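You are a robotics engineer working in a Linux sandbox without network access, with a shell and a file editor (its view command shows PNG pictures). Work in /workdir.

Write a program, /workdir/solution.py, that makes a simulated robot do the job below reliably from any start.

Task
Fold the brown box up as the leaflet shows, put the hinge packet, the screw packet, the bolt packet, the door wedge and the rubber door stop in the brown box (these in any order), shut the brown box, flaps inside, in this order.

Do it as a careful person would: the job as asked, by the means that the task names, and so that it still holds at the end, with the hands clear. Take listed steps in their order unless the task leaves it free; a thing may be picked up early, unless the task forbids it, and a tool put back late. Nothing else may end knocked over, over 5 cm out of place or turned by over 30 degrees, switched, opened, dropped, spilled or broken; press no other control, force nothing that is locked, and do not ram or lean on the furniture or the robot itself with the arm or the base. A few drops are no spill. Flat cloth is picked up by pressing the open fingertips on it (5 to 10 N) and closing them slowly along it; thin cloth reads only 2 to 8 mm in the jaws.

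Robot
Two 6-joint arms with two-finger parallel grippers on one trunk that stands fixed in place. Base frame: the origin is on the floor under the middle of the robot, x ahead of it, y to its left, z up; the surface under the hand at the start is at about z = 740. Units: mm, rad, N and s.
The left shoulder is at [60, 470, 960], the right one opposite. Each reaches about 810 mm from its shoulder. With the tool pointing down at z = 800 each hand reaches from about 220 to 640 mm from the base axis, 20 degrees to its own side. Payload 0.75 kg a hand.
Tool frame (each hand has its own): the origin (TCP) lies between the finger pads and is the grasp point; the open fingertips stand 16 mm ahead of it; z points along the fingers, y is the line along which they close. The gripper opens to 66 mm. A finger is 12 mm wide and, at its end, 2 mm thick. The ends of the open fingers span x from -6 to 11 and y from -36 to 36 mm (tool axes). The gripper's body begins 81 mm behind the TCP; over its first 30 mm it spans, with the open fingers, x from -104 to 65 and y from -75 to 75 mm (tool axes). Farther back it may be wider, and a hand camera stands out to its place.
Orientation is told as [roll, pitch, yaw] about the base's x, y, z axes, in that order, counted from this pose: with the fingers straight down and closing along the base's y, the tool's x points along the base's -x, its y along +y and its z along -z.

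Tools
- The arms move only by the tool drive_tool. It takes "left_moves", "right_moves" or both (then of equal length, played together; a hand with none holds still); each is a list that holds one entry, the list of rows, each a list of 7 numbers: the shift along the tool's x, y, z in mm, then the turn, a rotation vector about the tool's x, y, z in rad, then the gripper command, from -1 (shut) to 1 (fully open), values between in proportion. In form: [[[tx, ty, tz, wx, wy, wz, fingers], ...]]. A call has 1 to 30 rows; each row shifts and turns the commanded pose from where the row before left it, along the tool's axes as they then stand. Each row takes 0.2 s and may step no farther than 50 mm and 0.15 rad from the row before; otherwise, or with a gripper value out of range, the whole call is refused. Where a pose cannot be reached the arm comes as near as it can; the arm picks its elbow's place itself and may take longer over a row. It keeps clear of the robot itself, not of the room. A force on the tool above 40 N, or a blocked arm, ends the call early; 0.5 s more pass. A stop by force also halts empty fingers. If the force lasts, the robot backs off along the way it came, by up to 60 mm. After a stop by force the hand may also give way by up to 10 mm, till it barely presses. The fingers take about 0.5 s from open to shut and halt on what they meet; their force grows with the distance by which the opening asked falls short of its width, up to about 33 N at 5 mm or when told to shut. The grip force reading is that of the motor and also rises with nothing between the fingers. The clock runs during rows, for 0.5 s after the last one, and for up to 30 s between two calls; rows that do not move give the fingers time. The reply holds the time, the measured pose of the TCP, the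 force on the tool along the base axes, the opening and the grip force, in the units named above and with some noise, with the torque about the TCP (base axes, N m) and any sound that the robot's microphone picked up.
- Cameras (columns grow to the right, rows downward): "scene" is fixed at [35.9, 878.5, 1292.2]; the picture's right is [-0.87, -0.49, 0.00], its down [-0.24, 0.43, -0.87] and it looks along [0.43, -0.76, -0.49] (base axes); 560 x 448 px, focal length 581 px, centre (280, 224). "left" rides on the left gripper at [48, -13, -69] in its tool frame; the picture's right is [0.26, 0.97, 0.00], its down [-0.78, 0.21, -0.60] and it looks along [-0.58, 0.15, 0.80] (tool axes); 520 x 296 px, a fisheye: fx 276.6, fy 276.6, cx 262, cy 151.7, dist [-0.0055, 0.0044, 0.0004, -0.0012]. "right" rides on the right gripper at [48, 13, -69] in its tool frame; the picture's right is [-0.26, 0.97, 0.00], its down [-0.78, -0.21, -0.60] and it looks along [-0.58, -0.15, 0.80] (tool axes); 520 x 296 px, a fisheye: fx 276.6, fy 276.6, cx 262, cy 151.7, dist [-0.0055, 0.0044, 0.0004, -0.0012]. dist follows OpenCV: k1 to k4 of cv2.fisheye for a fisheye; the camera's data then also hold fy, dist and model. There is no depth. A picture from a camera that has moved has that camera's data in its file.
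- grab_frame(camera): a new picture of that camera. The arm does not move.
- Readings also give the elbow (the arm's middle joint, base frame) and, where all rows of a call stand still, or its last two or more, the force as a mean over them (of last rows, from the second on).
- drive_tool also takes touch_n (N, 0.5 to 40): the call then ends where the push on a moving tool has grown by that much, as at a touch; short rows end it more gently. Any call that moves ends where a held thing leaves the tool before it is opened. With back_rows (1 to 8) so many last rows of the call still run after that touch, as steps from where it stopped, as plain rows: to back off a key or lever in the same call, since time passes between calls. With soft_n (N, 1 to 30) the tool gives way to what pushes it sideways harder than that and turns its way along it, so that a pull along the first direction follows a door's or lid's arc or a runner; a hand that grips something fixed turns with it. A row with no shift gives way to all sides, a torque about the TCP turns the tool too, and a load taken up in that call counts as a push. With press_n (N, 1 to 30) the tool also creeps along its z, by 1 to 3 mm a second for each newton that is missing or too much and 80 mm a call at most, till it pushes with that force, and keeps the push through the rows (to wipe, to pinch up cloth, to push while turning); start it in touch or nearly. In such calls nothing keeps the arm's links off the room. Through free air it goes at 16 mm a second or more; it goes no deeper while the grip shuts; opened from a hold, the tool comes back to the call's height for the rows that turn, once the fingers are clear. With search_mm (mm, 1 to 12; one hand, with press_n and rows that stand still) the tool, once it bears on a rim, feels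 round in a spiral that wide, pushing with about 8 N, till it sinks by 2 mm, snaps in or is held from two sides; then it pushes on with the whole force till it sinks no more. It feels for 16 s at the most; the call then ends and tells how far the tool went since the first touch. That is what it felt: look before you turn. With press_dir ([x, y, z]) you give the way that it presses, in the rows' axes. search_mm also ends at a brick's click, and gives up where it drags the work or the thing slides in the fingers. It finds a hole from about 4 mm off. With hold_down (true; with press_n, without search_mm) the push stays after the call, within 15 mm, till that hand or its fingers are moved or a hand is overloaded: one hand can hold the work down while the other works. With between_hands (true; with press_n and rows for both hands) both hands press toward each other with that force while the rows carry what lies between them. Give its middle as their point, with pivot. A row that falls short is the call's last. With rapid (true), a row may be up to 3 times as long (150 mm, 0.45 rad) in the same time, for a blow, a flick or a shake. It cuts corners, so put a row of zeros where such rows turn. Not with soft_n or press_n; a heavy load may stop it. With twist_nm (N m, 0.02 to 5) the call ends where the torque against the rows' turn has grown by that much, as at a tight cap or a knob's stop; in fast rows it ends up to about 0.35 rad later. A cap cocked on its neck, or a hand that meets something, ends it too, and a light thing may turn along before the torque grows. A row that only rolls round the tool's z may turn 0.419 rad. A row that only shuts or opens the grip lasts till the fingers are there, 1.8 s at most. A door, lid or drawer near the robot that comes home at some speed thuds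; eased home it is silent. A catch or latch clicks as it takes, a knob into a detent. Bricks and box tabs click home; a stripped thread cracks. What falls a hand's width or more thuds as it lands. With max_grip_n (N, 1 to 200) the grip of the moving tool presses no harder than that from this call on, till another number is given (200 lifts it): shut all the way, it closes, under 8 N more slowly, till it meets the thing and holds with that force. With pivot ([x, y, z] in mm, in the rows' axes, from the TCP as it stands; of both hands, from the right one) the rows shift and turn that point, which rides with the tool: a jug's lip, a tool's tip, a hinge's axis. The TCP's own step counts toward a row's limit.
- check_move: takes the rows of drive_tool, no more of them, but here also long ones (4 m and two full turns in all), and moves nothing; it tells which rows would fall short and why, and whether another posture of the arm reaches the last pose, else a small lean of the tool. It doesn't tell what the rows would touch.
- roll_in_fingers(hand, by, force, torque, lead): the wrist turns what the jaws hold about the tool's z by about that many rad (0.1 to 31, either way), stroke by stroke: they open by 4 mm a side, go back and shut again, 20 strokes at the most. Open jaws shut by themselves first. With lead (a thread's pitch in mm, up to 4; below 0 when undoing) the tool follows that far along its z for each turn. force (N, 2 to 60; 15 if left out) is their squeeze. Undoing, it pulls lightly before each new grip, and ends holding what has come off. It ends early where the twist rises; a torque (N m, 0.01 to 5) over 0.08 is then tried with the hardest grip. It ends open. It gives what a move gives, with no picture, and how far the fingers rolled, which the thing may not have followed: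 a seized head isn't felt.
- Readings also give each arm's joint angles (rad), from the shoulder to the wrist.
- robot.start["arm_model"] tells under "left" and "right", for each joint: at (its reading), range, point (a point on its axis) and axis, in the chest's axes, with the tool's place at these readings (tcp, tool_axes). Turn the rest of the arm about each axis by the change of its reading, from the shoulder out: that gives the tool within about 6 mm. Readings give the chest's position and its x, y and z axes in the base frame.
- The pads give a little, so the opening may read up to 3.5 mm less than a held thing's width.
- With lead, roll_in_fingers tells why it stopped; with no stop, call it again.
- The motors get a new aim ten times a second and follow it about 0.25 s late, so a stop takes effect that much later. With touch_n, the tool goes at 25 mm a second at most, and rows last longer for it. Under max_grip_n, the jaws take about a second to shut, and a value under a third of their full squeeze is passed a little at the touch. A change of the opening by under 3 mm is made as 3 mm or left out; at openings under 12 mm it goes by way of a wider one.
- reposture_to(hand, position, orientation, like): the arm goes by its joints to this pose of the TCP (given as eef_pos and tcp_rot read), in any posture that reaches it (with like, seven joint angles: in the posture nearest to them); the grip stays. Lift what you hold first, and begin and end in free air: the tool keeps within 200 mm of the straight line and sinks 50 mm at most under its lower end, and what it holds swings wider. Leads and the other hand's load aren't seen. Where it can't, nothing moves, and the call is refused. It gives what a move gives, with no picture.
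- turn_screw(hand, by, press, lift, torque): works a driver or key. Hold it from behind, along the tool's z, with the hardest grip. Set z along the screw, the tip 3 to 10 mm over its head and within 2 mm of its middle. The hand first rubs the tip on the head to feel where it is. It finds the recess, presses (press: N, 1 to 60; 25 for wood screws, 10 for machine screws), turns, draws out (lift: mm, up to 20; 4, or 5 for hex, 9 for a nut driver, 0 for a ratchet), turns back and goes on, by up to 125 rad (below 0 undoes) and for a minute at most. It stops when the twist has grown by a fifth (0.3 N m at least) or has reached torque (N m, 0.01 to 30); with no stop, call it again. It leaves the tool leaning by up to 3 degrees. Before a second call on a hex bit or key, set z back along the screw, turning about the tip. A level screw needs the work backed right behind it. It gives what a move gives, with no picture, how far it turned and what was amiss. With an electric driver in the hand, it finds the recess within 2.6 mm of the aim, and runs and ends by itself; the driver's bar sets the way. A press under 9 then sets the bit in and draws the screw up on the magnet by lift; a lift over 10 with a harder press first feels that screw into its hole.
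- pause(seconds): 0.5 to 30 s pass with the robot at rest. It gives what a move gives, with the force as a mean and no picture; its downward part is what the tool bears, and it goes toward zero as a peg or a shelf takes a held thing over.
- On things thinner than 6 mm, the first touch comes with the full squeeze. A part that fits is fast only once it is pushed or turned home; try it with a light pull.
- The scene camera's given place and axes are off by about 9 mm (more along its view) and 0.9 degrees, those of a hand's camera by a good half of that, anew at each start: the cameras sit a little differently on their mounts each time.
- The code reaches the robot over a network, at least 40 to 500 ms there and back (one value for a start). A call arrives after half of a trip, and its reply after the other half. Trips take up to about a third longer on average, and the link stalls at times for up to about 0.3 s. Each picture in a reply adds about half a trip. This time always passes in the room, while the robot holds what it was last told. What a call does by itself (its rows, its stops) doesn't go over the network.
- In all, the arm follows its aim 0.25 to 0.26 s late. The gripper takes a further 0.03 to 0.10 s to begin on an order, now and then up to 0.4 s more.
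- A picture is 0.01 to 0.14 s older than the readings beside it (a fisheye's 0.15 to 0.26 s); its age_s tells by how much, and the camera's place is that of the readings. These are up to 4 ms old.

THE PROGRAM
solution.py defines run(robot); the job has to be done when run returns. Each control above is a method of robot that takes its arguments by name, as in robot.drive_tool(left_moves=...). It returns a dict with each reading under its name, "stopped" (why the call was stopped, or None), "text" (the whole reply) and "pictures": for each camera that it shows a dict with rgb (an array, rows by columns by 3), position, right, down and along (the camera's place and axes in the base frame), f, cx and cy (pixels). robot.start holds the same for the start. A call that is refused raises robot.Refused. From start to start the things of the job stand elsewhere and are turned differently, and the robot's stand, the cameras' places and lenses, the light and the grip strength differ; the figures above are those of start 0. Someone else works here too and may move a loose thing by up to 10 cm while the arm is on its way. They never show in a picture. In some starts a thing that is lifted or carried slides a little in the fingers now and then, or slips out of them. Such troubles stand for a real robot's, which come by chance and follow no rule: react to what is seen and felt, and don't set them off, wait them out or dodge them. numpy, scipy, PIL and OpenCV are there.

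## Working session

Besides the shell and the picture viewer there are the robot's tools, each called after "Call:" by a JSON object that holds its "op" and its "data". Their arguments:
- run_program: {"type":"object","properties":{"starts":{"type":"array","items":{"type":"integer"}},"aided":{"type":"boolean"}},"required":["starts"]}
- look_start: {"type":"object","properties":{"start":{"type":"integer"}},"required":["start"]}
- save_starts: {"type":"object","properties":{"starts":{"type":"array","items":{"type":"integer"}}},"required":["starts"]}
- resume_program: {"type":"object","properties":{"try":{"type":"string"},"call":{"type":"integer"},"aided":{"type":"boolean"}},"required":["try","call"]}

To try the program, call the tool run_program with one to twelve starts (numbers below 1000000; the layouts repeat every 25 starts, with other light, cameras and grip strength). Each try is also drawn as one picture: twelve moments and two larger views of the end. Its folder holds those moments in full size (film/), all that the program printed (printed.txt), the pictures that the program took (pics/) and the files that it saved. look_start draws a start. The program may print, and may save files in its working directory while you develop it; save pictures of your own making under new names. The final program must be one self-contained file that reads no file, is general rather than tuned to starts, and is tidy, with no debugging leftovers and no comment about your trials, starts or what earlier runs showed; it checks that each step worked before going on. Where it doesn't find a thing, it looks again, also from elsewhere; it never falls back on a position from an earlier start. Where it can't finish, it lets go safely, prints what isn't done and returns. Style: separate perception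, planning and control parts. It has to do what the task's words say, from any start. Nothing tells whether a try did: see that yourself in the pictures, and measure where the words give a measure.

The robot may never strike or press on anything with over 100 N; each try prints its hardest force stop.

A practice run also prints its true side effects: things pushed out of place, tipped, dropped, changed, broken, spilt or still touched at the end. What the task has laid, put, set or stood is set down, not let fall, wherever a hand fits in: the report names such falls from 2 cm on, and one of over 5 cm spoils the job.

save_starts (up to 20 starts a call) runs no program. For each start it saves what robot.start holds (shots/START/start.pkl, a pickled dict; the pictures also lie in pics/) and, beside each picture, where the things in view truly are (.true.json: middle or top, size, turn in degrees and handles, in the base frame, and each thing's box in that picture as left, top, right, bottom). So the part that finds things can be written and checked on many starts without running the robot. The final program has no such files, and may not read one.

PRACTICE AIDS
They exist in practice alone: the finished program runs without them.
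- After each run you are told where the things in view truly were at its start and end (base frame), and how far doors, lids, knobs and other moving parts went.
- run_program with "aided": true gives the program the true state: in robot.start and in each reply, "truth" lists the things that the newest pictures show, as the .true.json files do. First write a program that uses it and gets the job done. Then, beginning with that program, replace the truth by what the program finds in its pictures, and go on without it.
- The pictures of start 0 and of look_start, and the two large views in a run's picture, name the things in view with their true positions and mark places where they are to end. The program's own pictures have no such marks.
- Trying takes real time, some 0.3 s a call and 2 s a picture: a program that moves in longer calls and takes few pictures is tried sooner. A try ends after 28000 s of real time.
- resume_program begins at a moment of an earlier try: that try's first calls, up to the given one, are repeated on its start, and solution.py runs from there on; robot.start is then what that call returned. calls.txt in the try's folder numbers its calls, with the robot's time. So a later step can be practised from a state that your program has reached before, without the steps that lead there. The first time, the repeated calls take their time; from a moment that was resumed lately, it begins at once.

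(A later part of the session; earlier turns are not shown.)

```bash
cd /workdir; sed -n 1,440p src/h_job.py
```

```text
# ======================================================================================
# The job
# ======================================================================================

# Where the box stands for each kind of work: x, and y toward the shoulder of the hand on its front wall's side.
AT_FRONT, FOR_BACK_EARS, AT_BACK, FOR_PACKING, FOR_SHUTTING = (395, 60), (382, -25), (395, -25), (385, 5), (400, 5)

# Where each fitting goes in the box: how far toward the robot, how far to its right, and the turn of its length.
PLACES = {'door wedge': (-26, 47, 0), 'rubber door stop': (56, 35, 90),
          'hinge packet': (-54, -19, 90), 'bolt packet': (1, -19, 90), 'screw packet': (55, -27, 90)}

# Spots that the hand cameras look at in search of the fittings: x, y toward the hand's side, and how the fingers close.
SURVEY = ((380, 360, Y), (540, 360, X), (420, 480, Y), (620, 280, X), (300, 360, Y), (660, 280, Y), (500, 320, X),
          (340, 0, Y), (500, 560, Y), (500, 40, Y), (300, 440, Y), (700, 400, Y), (450, 280, -X), (540, 120, X), (330, 120, Y))


class Job:
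    """The steps of the task. Each looks at what it has done and tries again where that falls short."""

    def __init__(self, robot):
        self.rig = Rig(robot)
        self._box = None
        self.near = 1                   # the sign of the box's side that faces the robot
        self.holder = None              # the hand that holds the box still
        self.fittings = {}              # those that are still to be packed, as last seen
        self.packed = {}                # those in the box, with their poses in its frame

    @property
    def box(self):
        return self._box

    @box.setter
    def box(self, box):
        self._box, self.rig.obstacle = box, room_taken(box)

    @property
    def front(self):
        """The hand on the front wall's side."""
        return self.rig.hands[self.near < 0]

    @property
    def back(self):
        return self.rig.hands[self.near > 0]

    def other(self, hand):
        return self.rig.hands[hand is self.rig.left]

    def angle(self, hinge):
        return self.box.angles.get(hinge, 0.0)

    def expect(self, angles):
        self.box = Box(self.box.pose, {**self.box.angles, **angles})

    def station(self, place):
        return Pose.on_table(place[0], place[1] * self.near, 90 + 90 * self.near)

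    # ---- Moving about

    def rise(self, hand, height):
        lift = height - hand.goal.point[2]
        if lift > 0:
            inward = unit((hand.arm.shoulder - hand.goal.point) * (1, 1, 0)) * max(0, hand.arm.stretch(tool_of(hand.goal)) - 550)
            hand.play(hand.script().by(UP * min(lift, 45)).by(UP * max(0, lift - 45) + inward))

    def park(self, hand):
        rest = vec(340, 400 * hand.arm.side, 970)
        if np.linalg.norm(hand.goal.point - rest) > 1:
            self.rise(hand, TABLE + 70)
            hand.play(Script(BASE, rest, DOWN))

    def use(self, hand):
        """Get the other hand out of the way, unless it holds the box."""
        if self.other(hand) is not self.holder:
            self.park(self.other(hand))
        return hand

    def let_go(self, hand):
        """Stop pushing, open the fingers and back off along them."""
        script = hand.script().by(UP * 2, force=0 * UP, rows=3).to(rows=2)
        cramped = hand is self.holder or self.packed
        script.to(opening=np.clip(hand.reading('width') + 12, 36, OPEN) if cramped else OPEN, rows=3)
        hand.play(script.by(UP * 8, pace=0.2).by(unit(UP - script.last.axes[:, 2]) * 60).call())
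        hand.carrying = 0.0
        if hand is self.holder:
            self.holder = None

    def release(self):
        if self.holder:
            self.let_go(self.holder)

    def hold(self, hand, script):
        self.use(hand)
        self.holder = hand
        hand.play(script)

    def recover(self):
        """After a mishap: both hands off the work and out of the way."""
        for hand in self.rig.hands:
            hand.queue = []
            tip = hand.tool.outward(TIP)
            if tip[2] < max(TABLE + 70, headroom(self.rig.obstacle, tip)) or hand is self.holder:
                self.let_go(hand)
        self.holder = None
        for hand in self.rig.hands:
            self.park(hand)

    def attempt(self, act, what, recheck=None):
        """Try an action; after a mishap `recheck` finds out how things stand."""
        try:
            act()
        except Trouble as trouble:
            print(f'{what}: {trouble}')
            self.recover()
            if recheck:
                recheck()

    def until(self, done, act, tries, what, recheck=None):
        """Repeat an action till its aim is reached."""
        for _ in range(tries):
            if done():
                return
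            self.attempt(act, what, recheck)
        if not done():
            raise Trouble(what + ' did not succeed')

    def fold(self, hand, hinge, least, act, tries):
        """Work on a crease till it stays at an angle; `least` gives that angle for each try, the last for all further."""
        aims = list(np.atleast_1d(least))

        def next_try():
            if len(aims) > 1:
                aims.pop(0)
            act()

        def recheck():
            middle = Shape(self.box.angles).places[hinge].outward(PANELS[hinge].outline).mean(0)
            self.look(hand, middle * (0.6, 0.8, 0), PANELS[hinge].outward, [between(hinge, 0, 110)])

        self.until(lambda: self.angle(hinge) > aims[0], next_try, tries, 'folding the ' + hinge, recheck)

    # ---- Seeing the box

    def view(self, hand, frame, target, axes, distance, both_rolls=True):
        self.use(hand)
        hand.play(plan_look(hand.arm, frame, vec(*target), axes, distance, hand.joints[5] / 2, both_rolls))
        view = hand.view()
        if self.holder and self.holder is not hand:
            view.hide(self.holder.tool, self.holder.reading('width'))
        return view

    def look(self, hand, target, closing=X, doubts=(), along=-UP):
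        """Find the box and the angles in doubt; look from farther off if it is not where it should be.

        A hand that leans has its camera on the lower side, from where heights show best.
        """
        for distance, shift in ((280, 24), (360, 48), (420, 130)):
            axes = tool_axes(along, closing)
            view = self.view(hand, self.box.pose, target, rolled(axes) if axes[2, 0] > 0.2 else axes, distance, abs(axes[2, 0]) < 0.2)
            fit = locate_box(view, self.box, doubts, shift)
            if fit.support > 0.7 and fit.count > 25:
                self.box = fit.box
                return view
            closing = np.cross(UP, closing)
        raise Trouble('the box is not to be seen')

    def calibrate(self):
        """Find the blank, and by looking at it from many sides how both arms misread their poses."""
        self.rig.together({hand: Script(BASE, (340, 400 * hand.arm.side, 970), DOWN) for hand in self.rig.hands})
        calibration = Calibration([hand.arm for hand in self.rig.hands])
        for hand in self.rig.hands:
            for x, y in ((350, 30), (400, 120), (400, -60)):
                view = self.view(hand, BASE, (x, y * hand.arm.side, TABLE), DOWN, 400)
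                fit = track_flat_blank(view, calibration.blank, 56) if calibration.blank else None
                if not fit or fit.support < 0.75:
                    fit = find_flat_blank(view)
                if fit.support > 0.75 and fit.count > 60:
                    calibration.add(view, fit)
                    break
            else:
                raise Trouble('the flat box is not to be seen')
            for count, script in enumerate(plan_calibration(hand.arm, calibration.blank, 8)):
                hand.adopt()
                hand.play(script)
                view = hand.view()
                fit = track_flat_blank(view, calibration.blank, 42 if count < 4 else 21)
                if fit.support > 0.75 and fit.count > 35:
                    calibration.add(view, fit)
            calibration.add_fingertips(hand.arm)
            hand.adopt()
        self.box = Box(calibration.blank, {})
        self.near = 1 if abs(self.box.pose.yaw) > 90 else -1

    # ---- Folding

    def arrange(self, place, hand, plan=lambda box: None):
        """Drag the box to a station, or as near to it as lets a plan be carried out, unless it stands well."""
        def works(pose):
            return is_possible(plan, Box(pose, self.box.angles))

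        spots = {shift: self.station((place[0] + shift, place[1])) for shift in range(-30, 37, 6)}
        for _ in range(3):
            off = spots[0].inverse().then(self.box.pose)
            at_station = abs(off.origin[0]) < 32 and abs(off.origin[1]) < 22 and abs(off.yaw) < 6
            if at_station and works(self.box.pose):
                return
            good = {shift for shift, spot in spots.items() if works(spot)}
            if at_station and not good:
                return
            self.release()
            best = min(list(spots)[1:-1], key=lambda shift: abs(shift) - 100 * (shift in good)
                       - 30 * len(good & {shift - 6, shift + 6}))
            for dragger in (hand, self.other(hand)):
                try:
                    script = plan_drag(dragger.arm, self.box, spots[best])
                    break
                except OutOfReach:
                    continue
            else:
                return
            self.use(dragger).play(script)
            self.box = Box(spots[best], self.box.angles)
            self.look(hand, (0, -30 if hand is self.front else 110, 0))

    def stroke(self, hand, flap, angle, peak):
        """One stroke on a flap that lies on the table or leans over it; returns how far it was bent."""
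        pinch = plan_pinch(hand.arm, self.box.pose, flap, angle, peak)
        self.use(hand).play(pinch)
        stand = stand_for(flap, angle)
        if angle < 33:
            stand = np.clip(hand.reading('width') + 0.5 - reach_of(flap, angle), stand - 7, stand + 5)
        hand.play(add_stroke(hand.script(self.box.pose), flap, angle, stand, peak))
        return sum(crease_stroke(flap.length, angle, stand, peak), [])[-1][1]

    def crease(self, hand, hinge, along, peak, place=None):
        """A stroke on a flap, with the box at a station if one is given, and a look at the result."""
        flap = flap_of(hinge, along)
        if place:
            self.arrange(place, hand, lambda box: plan_pinch(hand.arm, box.pose, flap, max(0, self.angle(hinge)), peak))
        angle = max(0, self.angle(hinge))
        rest = max(angle, rest_after(self.stroke(hand, flap, angle, peak)))
        self.expect({hinge: rest})
        self.look(hand, flap.hinge, flap.outward, [between(hinge, max(0, angle - 10), rest + 15)],
                  -UP - flap.outward * 0.3 * (rest < 55))

    def crease_first_side(self):
        """Work on whichever side can be reached where the blank lies."""
        for side in sorted((self.near, -self.near), key=lambda side: -round(self.angle(sided('side', side)) / 10)):
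            for hand, along in sorted(((self.front, -60), (self.back, 60)), key=lambda choice: np.linalg.norm(
                    self.box.pose.outward(Y * choice[1]) - choice[0].arm.shoulder)):
                try:
                    return self.crease(hand, sided('side', side), along, 160)
                except OutOfReach:
                    continue
        raise OutOfReach('no side of the blank can be reached')

    def raise_sides(self):
        hand, helper = self.front, self.back
        sides = [sided('side', side) for side in (self.near, -self.near)]

        def overbend(name):
            def plan(box):
                return plan_overbend(hand.arm, box.pose, flap_of(name, -30), self.angle(name))

            self.arrange(AT_FRONT, hand, plan)
            if not self.holder:
                self.hold(helper, plan_hold(helper.arm, self.box.pose, 150, Y * 0.4))
                self.look(hand, (0, -40, 0))
            hand.play(plan(self.box))
            self.expect({name: 87})
            self.look(hand, (0, -40, 0), doubts=[between(name, 70, 100)])

        self.until(lambda: max(map(self.angle, sides)) > 60, self.crease_first_side, 12, 'raising a side',
                   lambda: self.look(hand, (0, 0, 0), doubts=[between(name, 0, 80) for name in sides]))
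        for name in sides:
            self.fold(hand, name, 60, lambda: self.crease(hand, name, -60, 160, AT_FRONT), 12)
        for name in sides:
            self.fold(hand, name, (84, 84, 82, 79), lambda: overbend(name), 5)
        self.release()

    def fold_ears(self, end):
        """The two ears at the back (1) or at the front (-1)."""
        hand, place = (self.back, FOR_BACK_EARS) if end > 0 else (self.front, AT_FRONT)
        helper = self.other(hand)

        def fold(side, name):
            self.arrange(place, hand, lambda box: plan_ear(hand.arm, box, side, end, 168))
            if not self.holder:
                self.hold(helper, plan_hold(helper.arm, self.box.pose, -35 if end > 0 else 150, -Y * 0.4 * end))
                self.look(hand, (0, 80 * end, 10))
            hand.play(plan_ear(hand.arm, self.box, side, end, 168))
            self.expect({name: 86})
            self.look(hand, (0, 80 * end, 10), doubts=[between(name, 0, 115)])

        for side in (self.near, -self.near):
            name = sided('back ear' if end > 0 else 'front ear', side)
            self.fold(hand, name, (78, 78, 72), lambda: fold(side, name), 5)
        self.release()

    def roll_front_wall(self):
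        hand, helper = self.front, self.back
        hinges = ('front wall', 'wall top', 'inner wall')
        rolled_up = dict(zip(hinges, (90, 87, 93)))

        def folds():
            return self.angle('wall top') + self.angle('inner wall')

        def look_at_top():
            options = [dict(zip(hinges, (0, total * 0.8, total * 0.2))) for total in range(0, 50, 3)]
            self.look(hand, (0, -140, 0), X, [options], -UP + Y * 0.3)

        def crease():
            flap = flap_of('wall top', 0)
            self.arrange(AT_FRONT, hand, lambda box: plan_pinch(hand.arm, box.pose, flap, 0, 130))
            self.stroke(hand, flap, max(0, folds()), 130)
            look_at_top()

        def look_at_wall():
            options = [dict(zip(hinges, (wall, total * share, total * (1 - share)))) for wall in range(0, 61, 10)
                       for total, share in ((15, 0.9), (30, 0.8), (50, 0.7), (75, 0.6), (100, 0.5), (115, 0.45))]
            self.look(hand, (0, -70, 20), doubts=[[rolled_up] + options])

        def lock():
            width = 23
            for _ in range(3):
                self.use(hand).play(rock_wall(hand.script(self.box.pose), width))
                width = hand.reading('width')
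                if width > 31:
                    raise Trouble('the inner wall has jammed between the fingers')
                if width < 11:
                    break
            hand.play(leave_wall(hand.script(self.box.pose)))
            self.expect(rolled_up)
            look_at_wall()

        def roll():
            def plan(box):
                return plan_roll(hand.arm, box.pose, self.angle('front wall'), folds())

            if self.angle('front wall') < 15:
                crease()
            self.arrange(AT_FRONT, hand, plan)
            self.hold(helper, plan_hold(helper.arm, self.box.pose, 35, Y * 0.6, 36))
            self.look(hand, (0, -130, 0))
            hand.play(plan(self.box))
            for _ in range(3):
                if hand.miss[2] > 4:
                    hand.play(hand.script().to(force=hand.goal.force - 4 * UP).to())
            hand.play(take_wall(hand.script(self.box.pose)))
            self.release()
            lock()

        def seat():
            self.use(hand).play(plan_press(hand.arm, self.box.pose, vec(0, -78, 52), 18))
            look_at_wall()

        def lock_again():
            hand.play(plan_straddle(hand.arm, self.box.pose))
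            lock()

        remedies = cycle((seat, seat, lock_again))
        for _ in range(2):
            self.attempt(crease, 'creasing the top of the front wall', look_at_top)
        self.until(lambda: self.angle('front wall') > 80 and self.rig.clicks >= 2,
                   lambda: next(remedies)() if self.angle('front wall') > 80 else roll(), 12,
                   'rolling the front wall till its tabs click home', look_at_wall)

    def fold_lid_flaps(self):
        for name, along, peak, least in ((sided('lid wing', self.near), 24, 175, (90, 90, 90, 90, 90, 90, 86)),
                                         (sided('lid wing', -self.near), 34, 175, (90, 90, 90, 90, 90, 90, 90, 90, 86)),
                                         ('lid flap', 0, 128, 58)):
            self.fold(self.back, name, least, lambda: self.crease(self.back, name, along, peak, AT_BACK), 12)

    def steady(self):
        self.hold(self.front, plan_steady(self.front.arm, self.box, self.near))

    def look_at_lid(self):
        """With the lid anywhere between lying and upright."""
        options = [{'back wall': wall, 'lid': lid} for wall in range(0, 61, 5) for lid in range(0, wall + 1, 8)]
        self.look(self.front, (0, 60, 40), X, [options])

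    def raise_back_wall(self):
        def lift():
            self.arrange(FOR_SHUTTING, self.front, lambda box: plan_break_back_wall(self.back.arm, box, self.near))
            if not self.holder:
                self.steady()
                self.look(self.back, (0, 190, 0))
            self.back.play(plan_break_back_wall(self.back.arm, self.box, self.near))
            self.expect({'back wall': 22})
            self.look(self.back, (0, 170, 40), doubts=[between('back wall', 0, 50)])

        def stand_up():
            if not self.holder:
                self.arrange(FOR_SHUTTING, self.front)
                self.steady()
            script = push_lid(plan_raise_lid(self.back.arm, self.box, 112).call(), 112, 45, 0)
            self.back.play(script.by(Y * 50).by(UP * 60))
            self.expect({'back wall': 38, 'lid': 6})
            self.release()
            self.look_at_lid()

        self.until(lambda: self.angle('back wall') > 14, lift, 4, 'lifting the lid', self.look_at_lid)
        self.until(lambda: self.angle('back wall') + self.angle('lid') > 33, stand_up, 3, 'raising the back wall', self.look_at_lid)

    def shut(self):
        front, back = self.front, self.back
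        tucked = [{'back wall': 88, 'lid': lid, 'lid flap': 88} for lid in range(78, 97, 2)]

        def bent():
            return self.angle('back wall') + self.angle('lid')

        def look():
            ajar = [{'back wall': wall, 'lid': lid, 'lid flap': 55} for wall in (35, 45, 55, 70) for lid in range(wall - 35, wall + 11, 6)]
            self.look(front, (0, -60, 30), X, [tucked + ajar, between('lid flap', 20, 90)], back_ray(-62))

        def look_at_flap(*others):
            """The lid lies against the finger that has pushed it, unless it is in one of the other states."""
            lid = lid_under(self.box.pose.inward(back.tool.outward(TIP)))
            held = [{'back wall': 90, 'lid': lid, 'lid flap': flap} for flap in range(40, 81, 5)]
            self.expect(held[4])
            view = self.view(front, self.box.pose, (0, -60, 30), from_the_front(35), 280, both_rolls=False)
            fit = locate_box(view, self.box, [held + list(others)], 24)
            if fit.support > 0.7:
                self.box = fit.box
            if bent() < 168:
                self.expect({'back wall': 90, 'lid': lid_under(self.box.pose.inward(back.tool.outward(TIP)))})

        def tuck():
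            """From the nearly shut lid: guide the flap in, push the lid home, and see whether it stays there."""
            front.play(plan_tuck(front.arm, self.box))
            lid = self.angle('lid')
            self.rig.together({front: follow_flap(front.script(self.box.pose), self.box, lid, lid + 12),
                               back: push_lid(back.script(self.box.pose), NEARLY_SHUT, NEARLY_SHUT + 12, 4)})
            end = NEARLY_SHUT + 12 if back.miss[2] > 8 else 181
            front.play(front.script(self.box.pose).by((0, -12, 4), force=0 * UP, pace=0.3).by((0, -50, 40)))
            if end > 180:
                back.play(push_lid(back.script(self.box.pose), NEARLY_SHUT + 12, end, 8).to(rows=2))
            back.play(push_lid(back.script(self.box.pose).to(force=0 * UP), end, NEARLY_SHUT, 1.5))
            look_at_flap(*tucked)
```

```bash
cd /workdir; cat src/f_control.py; cat dev/x6.py; cat dev/h3.py
```

```text
# ======================================================================================
# Control
# ======================================================================================

class Blocked(Trouble):
    """A move was stopped by force or fell short."""


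class Slipped(Trouble):
    """The carried thing left the fingers."""


class Hand:
    """Plays scripts on one arm, allowing for its misreadings, its give and its friction."""

    FRICTION = vec(3.3, 1.1, 9, 2.8, 2.4, 6.4) / 1000               # rad by which a moving joint trails
    FRICTION_BY_LOAD = vec(0, 1.4, 0, 0, 0, 0) / 1000               # rad / N m
    DROOP = vec(0, -1.9, -3.4, -11.6, -11.7, 0) / 1000              # rad / N m
    FIRST_LEAD = vec(-2, -10, -9, 0, -1.5, 1.7) / 1000

    def __init__(self, rig, name):
        self.rig, self.name, self.arm = rig, name, Arm(name)
        self.carrying = 0.0             # the width of the fitting in the fingers
        self.heading = np.zeros(6)      # which way each joint has last been driven, from -1 to 1
        self.bias = np.zeros(6)         # by how much each joint needs more command than the model says
        self.push_gain = 1.0            # the same for the force, as a factor
        self.lead = np.zeros(6)         # by how much the command is ahead to overcome friction
        self.goal = Goal(None, None, TIP, None, OPEN)
        self.resync()
        self.command = self.arm.forward(self.joints + self.FIRST_LEAD)

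    def reading(self, what):
        return self.rig.reply[f'{self.name}_{what}']

    @property
    def read_pose(self):
        axes = Rotation.from_euler('xyz', self.reading('tcp_rot')).as_matrix() * [-1, 1, -1]
        return Pose(vec(*self.reading('eef_pos')), axes)

    @property
    def joints(self):
        return self.arm.inverse(self.read_pose)

    @property
    def tool(self):
        return self.arm.true_tool(self.joints)

    @property
    def miss(self):
        """How far the hand is off its goal."""
        return self.tool.outward(self.goal.offset) - self.goal.point

    def resync(self):
        """Start afresh from where the hand is."""
        self.queue, self.command = [], self.read_pose
        self.adopt()

    def adopt(self):
        """Take the present pose as the goal."""
        self.goal = self.goal._replace(point=self.tool.outward(self.goal.offset), axes=self.tool.axes, force=np.zeros(3))

    def script(self, frame=BASE):
        """A script that goes on from the present goal."""
        goal = self.goal
        return Script(frame, frame.inward(goal.point), frame.axes.T @ goal.axes, goal.opening, goal.offset,
                      goal.force @ frame.axes)

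    def _queue(self, goal):
        q = self.arm.joints_for(tool_of(goal))
        load = self.arm.gravity(q)
        friction = self.FRICTION + self.FRICTION_BY_LOAD * np.abs(load)
        self.heading = np.clip(self.heading + 4 * (q - self.arm.joints_for(tool_of(self.goal))) / friction, -1, 1)
        self.lead = self.heading * friction * np.interp(-goal.force[2], (4, 12), (0.9, 0.75))
        if not goal.force.any():
            self.push_gain = 1.0
        give = self.arm.give(q, goal.force * (1, 1, self.push_gain), goal.axes @ goal.offset)
        self.queue.append((self.arm.forward(q + give + self.lead + self.DROOP * load + self.bias), goal.opening))
        self.goal = goal

    def insist(self):
        """Queue the present goal once more."""
        self._queue(self.goal)

    def _travel(self, goal):
        """Queue a move along a straight line in the joints, lifted where the fingertips would dip or meet the box."""
        start, end, opening = tool_of(self.goal), tool_of(goal), self.goal.opening
        q0, q1 = self.arm.inverse(start), self.arm.inverse(end)
        angle = max(np.linalg.norm(rotvec_of(start.axes.T @ end.axes)), np.abs(q1 - q0).max())
        count = int(np.ceil(max(np.linalg.norm(end.origin - start.origin) / 38, angle / 0.13) - 1e-3))
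        heights = start.outward(TIP)[2], end.outward(TIP)[2]
        for k in range(count + 1) if count > 1 else ():
            tool = self.arm.forward(q0 + (q1 - q0) * k / count)
            tip = tool.outward(TIP)
            tip[0] = max(tip[0], min(280, start.outward(TIP)[0], end.outward(TIP)[0]))
            height = max(tip[2], np.interp(k, (0, count), heights), headroom(self.rig.obstacle, tip))
            if 0 < k < count or height > tip[2] + 8:
                self._queue(Goal(vec(*tip[:2], height), tool.axes, TIP, np.zeros(3),
                                 np.interp(k, (0, min(count, 4)), (opening, goal.opening))))
        if count or opening != goal.opening:
            self._queue(goal)

    def prepare(self, script):
        """Queue a script that has no calls of its own."""
        self._travel(script.steps[0])
        for goal in script.goals[1:]:
            self._queue(goal)

    def play(self, script):
        self._travel(script.steps[0])
        for step in script.steps[1:]:
            if isinstance(step, Goal):
                self._queue(step)
            else:
                self.rig.run(**step.options)
                if step.correction == 'place':
                    self.settle()
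                elif step.correction == 'force':
                    self.bear()
        self.rig.run()

    def settle(self):
        """Correct the aim by where the hand has come to rest."""
        for attempt in range(4):
            q = self.joints
            lacking = self.arm.joints_for(tool_of(self.goal)) - q
            self.bias += lacking * np.where(lacking * self.heading > 0, 0.8, 0.4) * (np.abs(self.heading) > 0.7)
            if np.linalg.norm(self.miss) < 3 + attempt / 2 or attempt == 3:
                return
            matters = np.abs(lacking) * np.linalg.norm(self.arm.jacobian(q)[:3], axis=0) > 1.2
            self.heading[matters] = np.where(lacking * self.heading > 0, 1, 0.8)[matters] * np.sign(lacking[matters])
            self.insist()
            self.rig.run()

    def bear(self):
        """Correct the downward push by the force that the hand feels, less what its own friction takes."""
        friction = np.linalg.solve(self.arm.jacobian(self.joints).T, self.arm.STIFFNESS * self.lead * 1000)
        wanted, felt = -self.goal.force[2], self.reading('contact_force')[2] + np.clip(friction[2], -7, 7)
        self.push_gain = np.clip(self.push_gain + 0.8 * np.clip(wanted - felt, -8, 8) / wanted, 0.5, 1.6)

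    def rows(self, waypoints):
        """Rows of drive_tool that lead from the commanded pose through the waypoints."""
        rows, at = [], self.command
        for pose, opening in waypoints:
            step = at.inverse().then(pose)
            rows.append([*map(float, step.origin), *map(float, rotvec_of(step.axes)),
                         float(np.clip(opening / 33 - 1, -1, 1))])
            at = pose
        return rows

    def view(self):
        picture = self.rig.hear(self.rig.robot.grab_frame(camera=self.name))['pictures'][self.name]
        return View(picture, self.arm, self.reading('width'))


class Rig:
    """Both hands and the link to the robot."""

    ROWS = 30                   # of one call

    def __init__(self, robot):
        self.robot, self.reply = robot, robot.start
        self.clicks = 0
        self.obstacle = np.zeros((1, 3))        # points of the box, which travelling hands keep above
        self.left, self.right = self.hands = Hand(self, 'left'), Hand(self, 'right')
        for hand in self.hands:
            hand.arm.mount = hand.read_pose.inverse().then(stated_camera(robot.start['pictures'][hand.name]))

    @staticmethod
    def _within_row_limits(hands):
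        """The hands' queues, of one length, split where a step is too long for one row."""
        length = max(len(hand.queue) for hand in hands)
        paths = [[] for _ in hands]
        for k in range(length):
            ends = [hand.queue[min(k, len(hand.queue) - 1)] for hand in hands]
            starts = [path[-1][0] if path else hand.command for hand, path in zip(hands, paths)]
            steps = [(end.origin - start.origin, rotvec_of(start.axes.T @ end.axes))
                     for start, (end, _) in zip(starts, ends)]
            parts = int(max(max(np.linalg.norm(shift) / 49, np.linalg.norm(twist) / 0.148) for shift, twist in steps)) + 1
            for path, start, (shift, twist), (_, opening) in zip(paths, starts, steps, ends):
                path += [(Pose(start.origin + shift * u, start.axes @ rotation(twist * u)), opening)
                         for u in np.arange(1, parts + 1) / parts]
        return paths

    def hear(self, reply):
        self.clicks += str(reply.get('heard', '')).count('click')
        return reply

    def run(self, max_grip_n=200, **options):
        """Play what the hands have queued."""
        while hands := [hand for hand in self.hands if hand.queue]:
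            paths = self._within_row_limits(hands)
            moves = {f'{hand.name}_moves': [hand.rows(path[:self.ROWS])] for hand, path in zip(hands, paths)}
            self.reply = self.hear(self.robot.drive_tool(**moves, max_grip_n=max_grip_n, **options))
            if self.reply['stopped']:
                self._after_stop(dict(zip(hands, paths)))
                continue
            for hand, path in zip(hands, paths):
                hand.command, hand.queue = path[:self.ROWS][-1][0], path[self.ROWS:]
            for hand in hands:
                self._check_reach(hand)

    def _after_stop(self, paths):
        """A stop sets both commands to where the hands are. Go on if it was only card that slid from the fingers."""
        stop = self.reply['stopped']
        slid = 'left the tool' in stop
        lost = any(hand.reading('width') < hand.carrying - 9 for hand in paths)
        if lost or not slid:
            for hand in self.hands:
                hand.resync()
            raise (Slipped if lost else Blocked)(stop)
        done = int(re.search(r'row (\d+)', stop).group(1))
        for hand in self.hands:
            hand.command = hand.read_pose
            if hand in paths:
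                hand.queue = paths[hand][min(done, len(paths[hand]) - 1):]
            else:
                hand.insist()

    def _check_reach(self, hand):
        """Keep farther off the robot's body from now on if that was in the way; give up if the hand fell far short."""
        for note in (text for key, text in self.reply.items() if key.startswith(hand.name) and 'out of reach' in key):
            if 'body' in note:
                hand.arm.trunk += 4
            if max(map(float, re.findall(r'short by ([\d.]+) mm', note)), default=99) > 8:
                hand.resync()
                raise Blocked(f'the {hand.name} hand fell short in {note}')

    def together(self, scripts):
        """Play a script for each hand at the same time."""
        for hand, script in scripts.items():
            hand.prepare(script)
        self.run()
def exp(self):
    hand=self.front; Rig.ROWS=3
    folds=self.angle('wall top')+self.angle('inner wall')
    hand.play(plan_roll(hand.arm,self.box.pose,self.angle('front wall'),folds))
    hand.play(take_wall(hand.script(self.box.pose)))
    Rig.ROWS=30; self.release(); Rig.ROWS=4
    self.use(hand).play(rock_wall(hand.script(self.box.pose),23))
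    Rig.ROWS=30
Job.steps=lambda self:[(0,0)]*5+[('exp',lambda:exp(self))]
Job.recover=lambda self:None


# ---------------- dev harness
import pickle as _pk, base64 as _b64, time as _time, traceback as _tb, zlib as _zl
np.set_printoptions(precision=1,suppress=True,linewidth=200)
_S=dict(n=0,log=[],states={},T={},last=None,rows=0)
_OUT=open('out.txt','w',buffering=1); import builtins as _bi
def print(*a): _bi.print(*a,file=_OUT)
def _short(n): return ''.join(w[0] for w in n.split()).replace('lf','fl') if ' ' in n else n
def _truebox(things):
    A=[];B=[];ang={};yaw=None
    for t in things:
        n=t['name'].replace('brown box ','')
        if t['name']=='brown box': A.append((0,0));B.append(t['centre'][:2]); yaw=t['yaw']; tilt=t['tilt']
        if n in PANELS and 'now' in t: ang[n]=t['now']
    return (Pose.on_table(*B[0],yaw) if B else None),ang
class _Robot:
    def __init__(s,r): s.r=r; s.start=r.start; s.Refused=r.Refused
    def drive_tool(s,**k):
        r=s.r.drive_tool(**k); _S['n']+=1; _S['rows']+=len((k.get('left_moves') or k['right_moves'])[0]); _S['t']=r['t']
        if r['stopped'] or r.get('heard'): print('   !',_S['n'],str(r['stopped'])[:110],r.get('heard'))
        if r.get('truth'): _S['truth']=r['truth']
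        _S['log'].append(('d',_S['n'],{**{a:b for a,b in r.items() if a not in('pictures','text','truth')},'opt':{a:b for a,b in k.items() if 'moves' not in a},'st':{h.name:(tuple(h.goal),h.heading.copy(),h.bias.copy(),h.push_gain,h.arm.errors.copy()) for h in _S['job'].rig.hands if h.name+'_moves' in k}}))
        if _S.get('k') in SPY:
            T=s.r.grab_frame(camera='scene').get('truth') or []; _S['n']+=1; b=[t for t in T if t['name']=='brown box']
            _S['log'].append(('s',_S['n'],' '.join(['%.0f,%.0f,%.0f y%.0f t%.0f'%(*t['centre'],t['yaw'],t['tilt']) for t in b]+['%s%.1f'%(_short(t['name'][10:]),t['now']) for t in T if 'now' in t and t['name'][10:] in SPY[_S['k']]])))
        return r
    def grab_frame(s,**k):
        r=s.r.grab_frame(**k); _S['n']+=1; _S['truth']=r.get('truth') or []; return r
    def __getattr__(s,a):
        _S['n']+=1; return getattr(s.r,a)
_loc=locate_box
def locate_box(view,box,doubts,shift):
    t=_time.process_time(); f=_loc(view,box,doubts,shift); D=doubts; doubts={h for o in doubts for h in o[0]}; tb,ang=_truebox(_S['truth']); e=''
    if tb: d=tb.origin[:2]-f.box.pose.origin[:2]; e='d%s %.0f'%(d.round(),wrap(tb.yaw-f.box.pose.yaw))
    A=' '.join('%s%s %.0f/%s'%('*'*(n in doubts),_short(n),f.box.angles.get(n,0),'%.0f'%ang[n] if n in ang else '?') for n in NAMES if n in doubts or (n in ang and abs(ang[n]-f.box.angles.get(n,0))>3.5))
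    print(_S['n'],view.arm.name[0],'%.0f,%.0f,%.0f'%(*f.box.pose.origin[:2],f.box.pose.yaw),e,'s%.2f/%d'%(f.support,f.count),A)
    _S['log'].append(('l',_S['n'],dict(pic=view.lens,arm=view.arm.name,errors=view.arm.errors.copy(),mount=tuple(view.arm.mount),box=(tuple(box.pose),box.angles),doubts=D,w=view.opening,clear=view.clear>0,shift=shift,truth=_S['truth'],fit=(tuple(f.box.pose),f.box.angles))))
    if CHEAT and tb:
        bad={n:ang[n] for n in ang if abs(ang[n]-f.box.angles.get(n,0))>7}
        if bad: f=f._replace(box=Box(f.box.pose,{**f.box.angles,**bad}))
        if np.linalg.norm(d)>14: f=f._replace(box=Box(tb,f.box.angles))
        f=f._replace(support=1,count=99)
    return f
_ff=find_fitting
def find_fitting(view,name,floor=TABLE):
    f=_ff(view,name,floor); T={t['name']:t for t in _S['truth']}.get(name)
    if f: print(_S['n'],name[:6],'%.0f,%.0f,%.0f'%(*f.pose.origin[:2],f.pose.yaw),*((T['centre'][:2]-f.pose.origin[:2],round((T['yaw']-f.pose.yaw+90)%180-90)) if T else ()),'' if f.stance is STANCES[name][0] else 'SIDE',round(DEBUG[-1],2))
    _S['log'].append(('f',_S['n'],dict(pic=view.lens,arm=view.arm.name,errors=view.arm.errors.copy(),mount=tuple(view.arm.mount),name=name,floor=floor,truth=_S['truth'])))
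    return f
def _plain(x):
    if isinstance(x,Fitting): return ('F',x.name,[s is x.stance for s in STANCES[x.name]].index(True),tuple(x.pose))
    return x
def _dump(job):
    return _pk.dumps(dict(box=job.box and (tuple(job.box.pose),job.box.angles),near=job.near,holder=job.holder and job.holder.name,fit={k:_plain(v) for k,v in job.fittings.items()},packed={k:_plain(v) for k,v in job.packed.items()},clicks=job.rig.clicks,
      reply={k:v for k,v in job.rig.reply.items() if k not in('pictures','truth')},
      hands={h.name:(h.arm.errors,tuple(h.arm.mount),tuple(h.command),tuple(h.goal),(h.heading,h.bias,h.push_gain)) for h in job.rig.hands}))
def _load(robot,b):
    d=_pk.loads(b); robot.start={**robot.start,**d['reply']}
    class R: start={**robot.start,'pictures':{h:dict(position=[0,0,0],right=X,down=Y,along=UP) for h in('left','right')}}
    job=Job(R); job.rig.robot=robot
    job.box=Box(Pose(*d['box'][0]),d['box'][1]); job.near=d['near']; job.holder=d['holder'] and getattr(job.rig,d['holder']); job.packed={k:Fitting(k,STANCES[k][v[2]],Pose(*v[3])) for k,v in dict(d['packed']).items()}; job.rig.clicks=d['clicks']
    job.fittings={k:Fitting(k,STANCES[k][v[2]],Pose(*v[3])) for k,v in d['fit'].items()}
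    for h in job.rig.hands:
        e,m,c,g,l=d['hands'][h.name]; h.arm.errors=e; h.arm.mount=Pose(*m); h.command=Pose(*c); h.goal=Goal(*g); h.heading,h.bias,h.push_gain=l
    return job
_look=Job.look
def _look2(job,*a,**k):
    v=_look(job,*a,**k); _S['states'][1000+_S['n']]=(_S['n'],_dump(job),_S['k']); return v
Job.look=_look2
def run(robot):
    robot=_Robot(robot); t0=_time.time(); print('start',_time.strftime('%H:%M:%S'))
    if STATE: job=_load(robot,_b64.b64decode(STATE[2])); k0=STATE[0]; _S['n']=STATE[1]
    else: job=Job(robot); k0=0
    _S['job']=job; vary(job,robot)
    try:
        for k,(name,step) in list(enumerate(job.steps()))[k0:UPTO]:
            _S['k']=k; _S['states'][k]=(_S['n'],_dump(job),k); print('==',k,name,'call',_S['n'],'t',_S.get('t'),'real',round(_time.time()-t0),'cpu',round(_time.process_time()))
            if k not in SKIP: step()
        _S['states'][k+1]=(_S['n'],_dump(job),k+1)
        job.recover()
        print('== end call',_S['n'],'t',_S.get('t'),'real',round(_time.time()-t0),'cpu',round(_time.process_time()),'rows',_S['rows'])
    except Exception as e:
        print('FAILED',_S['n'],repr(e)); print(''.join(_tb.format_tb(e.__traceback__)[-3:]) if not isinstance(e,Trouble) else '')
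        for c in ('scene','left','right'): robot.grab_frame(camera=c)
    _pk.dump((_S['log'],_S['states']),open('log.pkl','wb'))
    _OUT.close()
def vary(job,robot): pass
def force_retries(job,robot):
    m=int(robot.start['left_eef_pos'][0])%4; print('mode',m); pt=plan_tuck; ff=follow_flap; c=[0]
    def tuck(arm,box):
        global TUCKED
        c[0]+=1; TUCKED=(72 if m==0 else 88) if c[0]==1 and m<2 else 108
        if c[0]==2 and m==1: raise Trouble('forced')
        return pt(arm,box)
    globals()['plan_tuck']=tuck
SPY={}; LIDS=('back wall','lid','lid flap','left lid wing','right lid wing'); WALLS=('front wall','wall top','inner wall')
```

```bash
cd /workdir; sed -n 440,700p src/h_job.py; grep -n "def plan_roll" -A42 runs/070_start25/solution.py; cat dev/lj.sh; cat dev/ed.py
```

```text
            look_at_flap(*tucked)

        def close():
            self.arrange(FOR_SHUTTING, front)
            if self.angle('lid') > 22:
                leaning = 92 + self.angle('lid')
                self.hold(front, plan_fence(front.arm, self.box))
                back.play(plan_raise_bent_lid(back.arm, self.box, leaning))
                front.play(front.script(self.box.pose).by((0, -50, 10)).to((0, -150, 130)))
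            else:
                leaning = 124
                self.steady()
                back.play(plan_raise_lid(back.arm, self.box, leaning))
                self.release()
                front.play(Script(self.box.pose, (0, -150, 130), from_the_front(45)))
            back.play(push_lid(back.script(self.box.pose), leaning, NEARLY_SHUT, 3))
            self.holder = back
            look_at_flap()
            for _ in range(3):
                if bent() < 168:
                    tuck()
            back.play(back.script().by(UP * 70, force=0 * UP))
            self.holder = None
            look()

        def press():
            self.use(front).play(plan_press(front.arm, self.box.pose, vec(0, -55, 55), 12))
            look()

        self.look_at_lid()
        self.until(lambda: bent() > 173, lambda: press() if bent() > 162 else close(), 5, 'shutting the lid', look)

    # ---- The fittings

    def hand_for(self, fitting):
        return min(self.rig.hands, key=lambda hand: np.linalg.norm(fitting.pose.origin - hand.arm.shoulder))

    def sight(self, view, name):
        """A fitting as it lies on the table, on the floor of the box or on another one in there."""
        fitting = find_fitting(view, name, TABLE + CARD)
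        if not fitting:
            fitting = find_fitting(view, name, TABLE + 22)
            return fitting if fitting and self.is_inside(fitting) else None
        return fitting

    def survey(self, names):
        """Look over the table till the named fittings are found."""
        missing = set(names)
        for name in names:
            self.fittings.pop(name, None)
        for x, y, closing in SURVEY:
            for hand in self.rig.hands:
                if any((name in PACKETS) == (hand is self.rig.left) for name in missing) or (missing and y < 200):
                    view = self.view(hand, BASE, (x, y * hand.arm.side, TABLE), tool_axes(-UP, closing), 380)
                    for name in list(missing):
                        fitting = self.sight(view, name)
                        if fitting:
                            self.fittings[name] = fitting
                            missing.remove(name)
        if missing:
            raise Trouble('not to be seen: ' + ', '.join(sorted(missing)))

    def examine(self, name):
        """Take a close look at a fitting, and look for it anew if it has gone."""
        for _ in range(3):
            if name not in self.fittings:
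                self.survey([name])
            known = self.fittings.pop(name)
            hand = self.hand_for(known)
            for distance in (170, 300):
                view = self.view(hand, BASE, known.pose.origin + UP * 10, tool_axes(-UP, known.pose.axes[:, 1]), distance)
                fitting = self.sight(view, name)
                if fitting:
                    self.fittings[name] = fitting
                    if np.linalg.norm(fitting.pose.origin - known.pose.origin) < 40:
                        return fitting
                    break
        raise Trouble(f'the {name} is not to be seen from close by')

    def others(self, name):
        """The corners of all other fittings."""
        return ([fitting.corners for fitting in self.fittings.values() if fitting.name != name]
                + [self.box.pose.outward(fitting.corners) for fitting in self.packed.values()])

    def is_inside(self, fitting):
        x, y, _ = self.box.pose.inward(fitting.corners).T
        return np.abs(x).max() < SIDE_X + 4 and -END_Y < y.min() and y.max() < END_Y + 2

    def lies_well(self, fitting):
        """Whether a fitting is on the floor of the box, clear of where the lid's flap and wings come down."""
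        x, y, z = self.box.pose.inward(fitting.corners).T
        return np.abs(x).max() < 90 and -66 < y.min() and y.max() < 75 and z.min() < 10

    def set_down(self, hand, script, careful=True):
        """Carry what the hand holds to where a script ends, and let go of it if it is at the right height."""
        self.rise(hand, script.goals[-1].point[2] + 36)
        hand.play(script)
        if hand.reading('width') < hand.carrying - 9:
            raise Slipped('the fitting is no longer in the fingers')
        if careful and hand.miss[2] > 12:
            raise Trouble('the fitting has landed on something')
        opening, hand.carrying = min(OPEN, hand.carrying + 9), 0.0
        hand.play(hand.script().to(opening=opening, rows=3).by(UP * 25, pace=0.4).by(UP * 50))

    def transfer(self, fitting, targets, height, lean):
        """Pick a fitting up and set it down in one of the target poses."""
        name, hand = fitting.name, self.hand_for(fitting)
        obstacles = self.others(name) + (walls_of(self.box) if self.is_inside(fitting) else [])
        move = plan_transfer(hand.arm, fitting, targets, obstacles, height, lean)
        hand.play(move.pick)
        if hand.miss[2] > 7:
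            raise Trouble('a finger has landed on something')
        hand.play(hand.script().grip())
        if abs(hand.reading('width') - move.width + 2) > 6:
            raise Trouble(f'the {name} is not in the fingers')
        hand.carrying = move.width
        try:
            self.set_down(hand, move.place)
        except Slipped:
            self.fittings[name] = fitting._replace(pose=Pose(vec(*hand.tool.origin[:2], TABLE), fitting.pose.axes))
            raise
        except Trouble:
            self.set_down(hand, move.put_back, careful=False)
            raise
        self.fittings[name] = fitting._replace(pose=move.target)

    def slide(self, fitting, shift):
        self.hand_for(fitting).play(plan_draw(self.hand_for(fitting).arm, fitting, shift))
        self.fittings[fitting.name] = fitting._replace(pose=Pose(fitting.pose.origin + shift, fitting.pose.axes))

    def draw_near(self, fitting):
        """Slide a fitting that cannot be taken where it lies toward the middle of the hand's reach."""
        way = unit((vec(400, 430 * self.hand_for(fitting).arm.side, 0) - fitting.pose.origin) * (1, 1, 0))
        obstacles = self.others(fitting.name) + [footprint(self.box)]
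        shifts = [turn(UP, angle) @ way * length for length in (110, 70) for angle in (0, 20, -20, 40, -40)]

        def room(shift):
            swept = np.vstack([fitting.corners + shift / 3, fitting.corners + shift])
            return min(20, *(gap(swept, obstacle) for obstacle in obstacles))

        self.slide(fitting, max(shifts, key=room))
        self.examine(fitting.name)

    def work_zone(self):
        """Where the blank and the hands will be during the folding."""
        flat = [self.box.pose] + [self.station(place) for place in (AT_FRONT, AT_BACK)]
        return np.vstack([*(footprint(Box(pose, {})) for pose in flat),
                          self.station(AT_FRONT).outward([(-20, -215, 0), (20, -215, 0)])])

    def set_aside(self, fitting, zone):
        """Move a fitting to a free spot outside a zone, from where it is easily packed."""
        side, others = self.hand_for(fitting).arm.side, self.others(fitting.name)
        spots = [Pose.on_table(x, y * side, yaw) for x in range(300, 541, 20) for y in range(320, 541, 20)
                 for yaw in ((90, -90) if fitting.name in PACKETS else (0, 180))]

        def cost(spot):
            corners = fitting._replace(pose=spot).corners
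            room = min(gap(corners, zone) - 10, *(gap(corners, other) for other in others))
            return 30 * max(0, 40 - room) + np.linalg.norm(spot.origin - fitting.pose.origin)

        try:
            self.transfer(fitting, sorted(spots, key=cost)[:2], 62 if self.is_inside(fitting) else 40, 40)
        except OutOfReach:
            self.draw_near(fitting)

    def places_for(self, fitting, pose):
        """Both ways for a fitting to lie in the box: at its own place, or as near to it as the others leave room."""
        def place(x, y, yaw):
            return Pose(vec(x * self.near, 3 + y * self.near, 2 * CARD), turn(UP, yaw))

        def cost(spot):
            corners = fitting._replace(pose=place(*spot)).corners
            beyond = max(np.abs(corners[:, 0]).max() - 88, np.abs(corners[:, 1] - 2).max() - 64)
            room = min((gap(corners, other.corners) for other in self.packed.values()), default=9)
            return 50 * (max(0, beyond) + max(0, 5 - room)) + np.linalg.norm(np.subtract(spot, own) * (1, 1, 0.2))

        own = PLACES[fitting.name]
        spots = [(x, y, yaw) for x in range(-72, 73, 6) for y in range(-48, 49, 6) for yaw in (0, 90)]
        x, y, yaw = own if cost(own) < 250 else min(spots, key=cost)
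        return [pose.then(place(x, y, yaw + flip)) for flip in (0, 180)]

    def plan_packing(self, fitting, pose):
        return plan_transfer(self.hand_for(fitting).arm, fitting, self.places_for(fitting, pose), [], 62, 15)

    def clear_table(self):
        """Move the fittings that are in the way of the folding, or that could not be packed from where they lie."""
        zone, tries = self.work_zone(), dict.fromkeys(STANCES, 0)

        def is_ready(name):
            fitting = self.fittings.get(name)
            if not fitting or gap(fitting.corners, zone) < 28:
                return False
            return tries[name] > 2 or is_possible(self.plan_packing, fitting, self.station((FOR_PACKING[0] - 18, FOR_PACKING[1])))

        def move(name):
            tries[name] += 1
            self.set_aside(self.examine(name), zone)

        self.survey(list(STANCES))
        for name in sorted(STANCES, key=lambda name: -gap(self.fittings[name].corners, zone)):
            self.until(lambda: is_ready(name), lambda: move(name), 8, f'moving the {name} aside')
        self.look(self.front, (0, 0, 0))

    def pack(self):
        tries = dict.fromkeys(PLACES, 0)

        def note(fitting):
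            """Count a fitting as packed if it lies well, or is at least inside and cannot be set right."""
            self.packed.pop(fitting.name, None)
            self.fittings[fitting.name] = fitting
            if self.lies_well(fitting) or (tries[fitting.name] > 5 and self.is_inside(fitting)):
                self.packed[fitting.name] = self.fittings.pop(fitting.name)._replace(
                    pose=self.box.pose.inverse().then(fitting.pose))

        def put_next():
            name = min((name for name in PLACES if name not in self.packed), key=lambda name: tries[name] // 4)
            tries[name] += 1
            known = self.fittings.get(name)
            self.arrange(FOR_PACKING, self.front, lambda box: known and self.plan_packing(known, box.pose))
            fitting = self.examine(name)
            note(fitting)
            if name in self.packed:
                return
            places = self.places_for(fitting, self.box.pose)
            try:
                self.transfer(fitting, places, 62, 15)
            except OutOfReach:
                if not self.is_inside(fitting):
                    return self.set_aside(fitting, footprint(self.box))
                self.slide(fitting, (places[0].origin - fitting.pose.origin) * (1, 1, 0))
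            view = self.look(self.hand_for(fitting), (0, 0, 15), Y)
            for seen in filter(None, [self.sight(view, each) for each in (name, *self.packed)]):
                note(seen)

        self.until(lambda: len(self.packed) == len(PLACES), put_next, 30, 'packing the fittings', self.look_at_lid)

    def steps(self):
        return [('find the box', self.calibrate),
                ('make room for folding', self.clear_table),
                ('raise the sides', self.raise_sides),
                ('fold the back ears in', lambda: self.fold_ears(1)),
                ('fold the front ears in', lambda: self.fold_ears(-1)),
                ('roll the front wall', self.roll_front_wall),
                ('fold the wings and the flap of the lid', self.fold_lid_flaps),
                ('raise the back wall and the lid', self.raise_back_wall),
                ('put the fittings in the box', self.pack),
                ('shut the box', self.shut)]


def run(robot):
    job = Job(robot)
    steps = job.steps()
    try:
        while steps:
            steps[0][1]()
            steps.pop(0)
    except (Trouble, robot.Refused) as trouble:
        print(f'Stopped: {trouble}. Not done: ' + '; '.join(name for name, _ in steps))
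    job.recover()
1124:def plan_roll(arm, frame, wall, folds):
1125-    """Raise the front wall and bend the inner wall down over the ears.
1126-
1127-    The inner finger scoops a lying wall up by its inner wall. Where that hangs over, the outer finger pushes the wall up.
1128-    """
1129-    def write(axes):
1130-        def hand(tilt, opening, way=Y):
1131-            return dict(axes=turn(X, tilt) @ axes, opening=opening, offset=fingertip(axes, way, opening))
1132-
1133-        def under_inner_wall(angle):
1134-            bent, tilt = folds + np.interp(angle, (0, 10, 90), (10, 22, 25)), np.interp(angle, (15, 70), (38, 0))
1135-            point = (on_inner_wall(angle, bent) - 3 * front_ray(angle + bent + 90)
1136-                     - np.interp(angle, (0, 60, 90), (24, 22, 12.7)) * front_ray(min(angle + bent, 107 - tilt)))
1137-            return dict(point=np.maximum(point, (-np.inf, -np.inf, 3)), **hand(tilt, np.interp(angle, (50, 85), (0, OPEN))))
1138-
1139-        if folds > 75:
1140-            behind, back_off = vec(0, -END_Y, CARD) + 38 * front_ray(wall) - 9 * front_ray(wall + 90), front_ray(52)
1141-            script = Script(frame, behind + back_off * 40 + UP * 50, **hand(38, OPEN, -Y)).ease_to(behind + back_off * 40)
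1142-            script.to(behind, pace=0.3).to((0, -END_Y - 2, 40), force=Y * 4, pace=0.2).call().to(**hand(38, 48, -Y), rows=3)
1143-            point, normal = behind_inner_wall(118)
1144-            return script.to(point, **hand(0, 40), force=normal * 6, pace=0.4).to().call()
1145-        first = under_inner_wall(wall)
1146-        start = vec(0, on_inner_wall(wall, folds)[1] - 18, 3) if wall < 25 else first['point'] - Y * 35
1147-        script = Script(frame, start + UP * 90, first['axes'], 0, first['offset']).ease_to(start + UP * 17)
1148-        script.to(start, pace=0.17).by(Y * 23, pace=0.17)
1149-        for angle in np.linspace(wall, 90, int((90 - wall) / 5) + 2):
1150-            script.to(**under_inner_wall(angle), pace=0.35)
1151-        script.call()
1152-        for angle in np.linspace(folds + 25, 118, int((93 - folds) / 8) + 2)[1:]:
1153-            point, normal = behind_inner_wall(angle)
1154-            script.to(point, force=normal * np.interp(angle, (folds + 25, 105), (0, 8)), pace=0.23)
1155-        return script.to().call()
1156-
1157-    return choose(arm, write, swung(tool_axes(-UP, Y), 8))
1158-
1159-
1160-def take_wall(script):
1161-    """Go on from a roll, till the fingers have the front wall and the inner wall between them down to the floor.
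1162-
1163-    The inner fingertip stays on the inner wall's face till that is steep; before, its edge would jam between the pads.
1164-    """
1165-    axes = script.last.axes
1166-
#!/bin/bash
cd /workdir/dev; python3 lg.py "$@" | paste -sd' ' | sed 's/ \([0-9]\{3\} [rl ]\)/\n\1/g; s/  */ /g'
def sub(path,a,b,n=1):
    path='/workdir/src/'+{'a':'a_head','c':'c_model','d':'d_vision','e':'e_plan','f':'f_control','h':'h_job','H':'../dev/h3'}[path]+'.py'
    s=open(path).read(); assert s.count(a)>=1,(path,a); open(path,'w').write(s.replace(a,b,n))
def cut(path,a,b,new):
    p='/workdir/src/'+{'a':'a_head','c':'c_model','d':'d_vision','e':'e_plan','f':'f_control','h':'h_job','H':'../dev/h3'}[path]+'.py'
    s=open(p).read(); i=s.index(a); j=s.index(b,i) if b else len(s); open(p,'w').write(s[:i]+new+s[j:])
```

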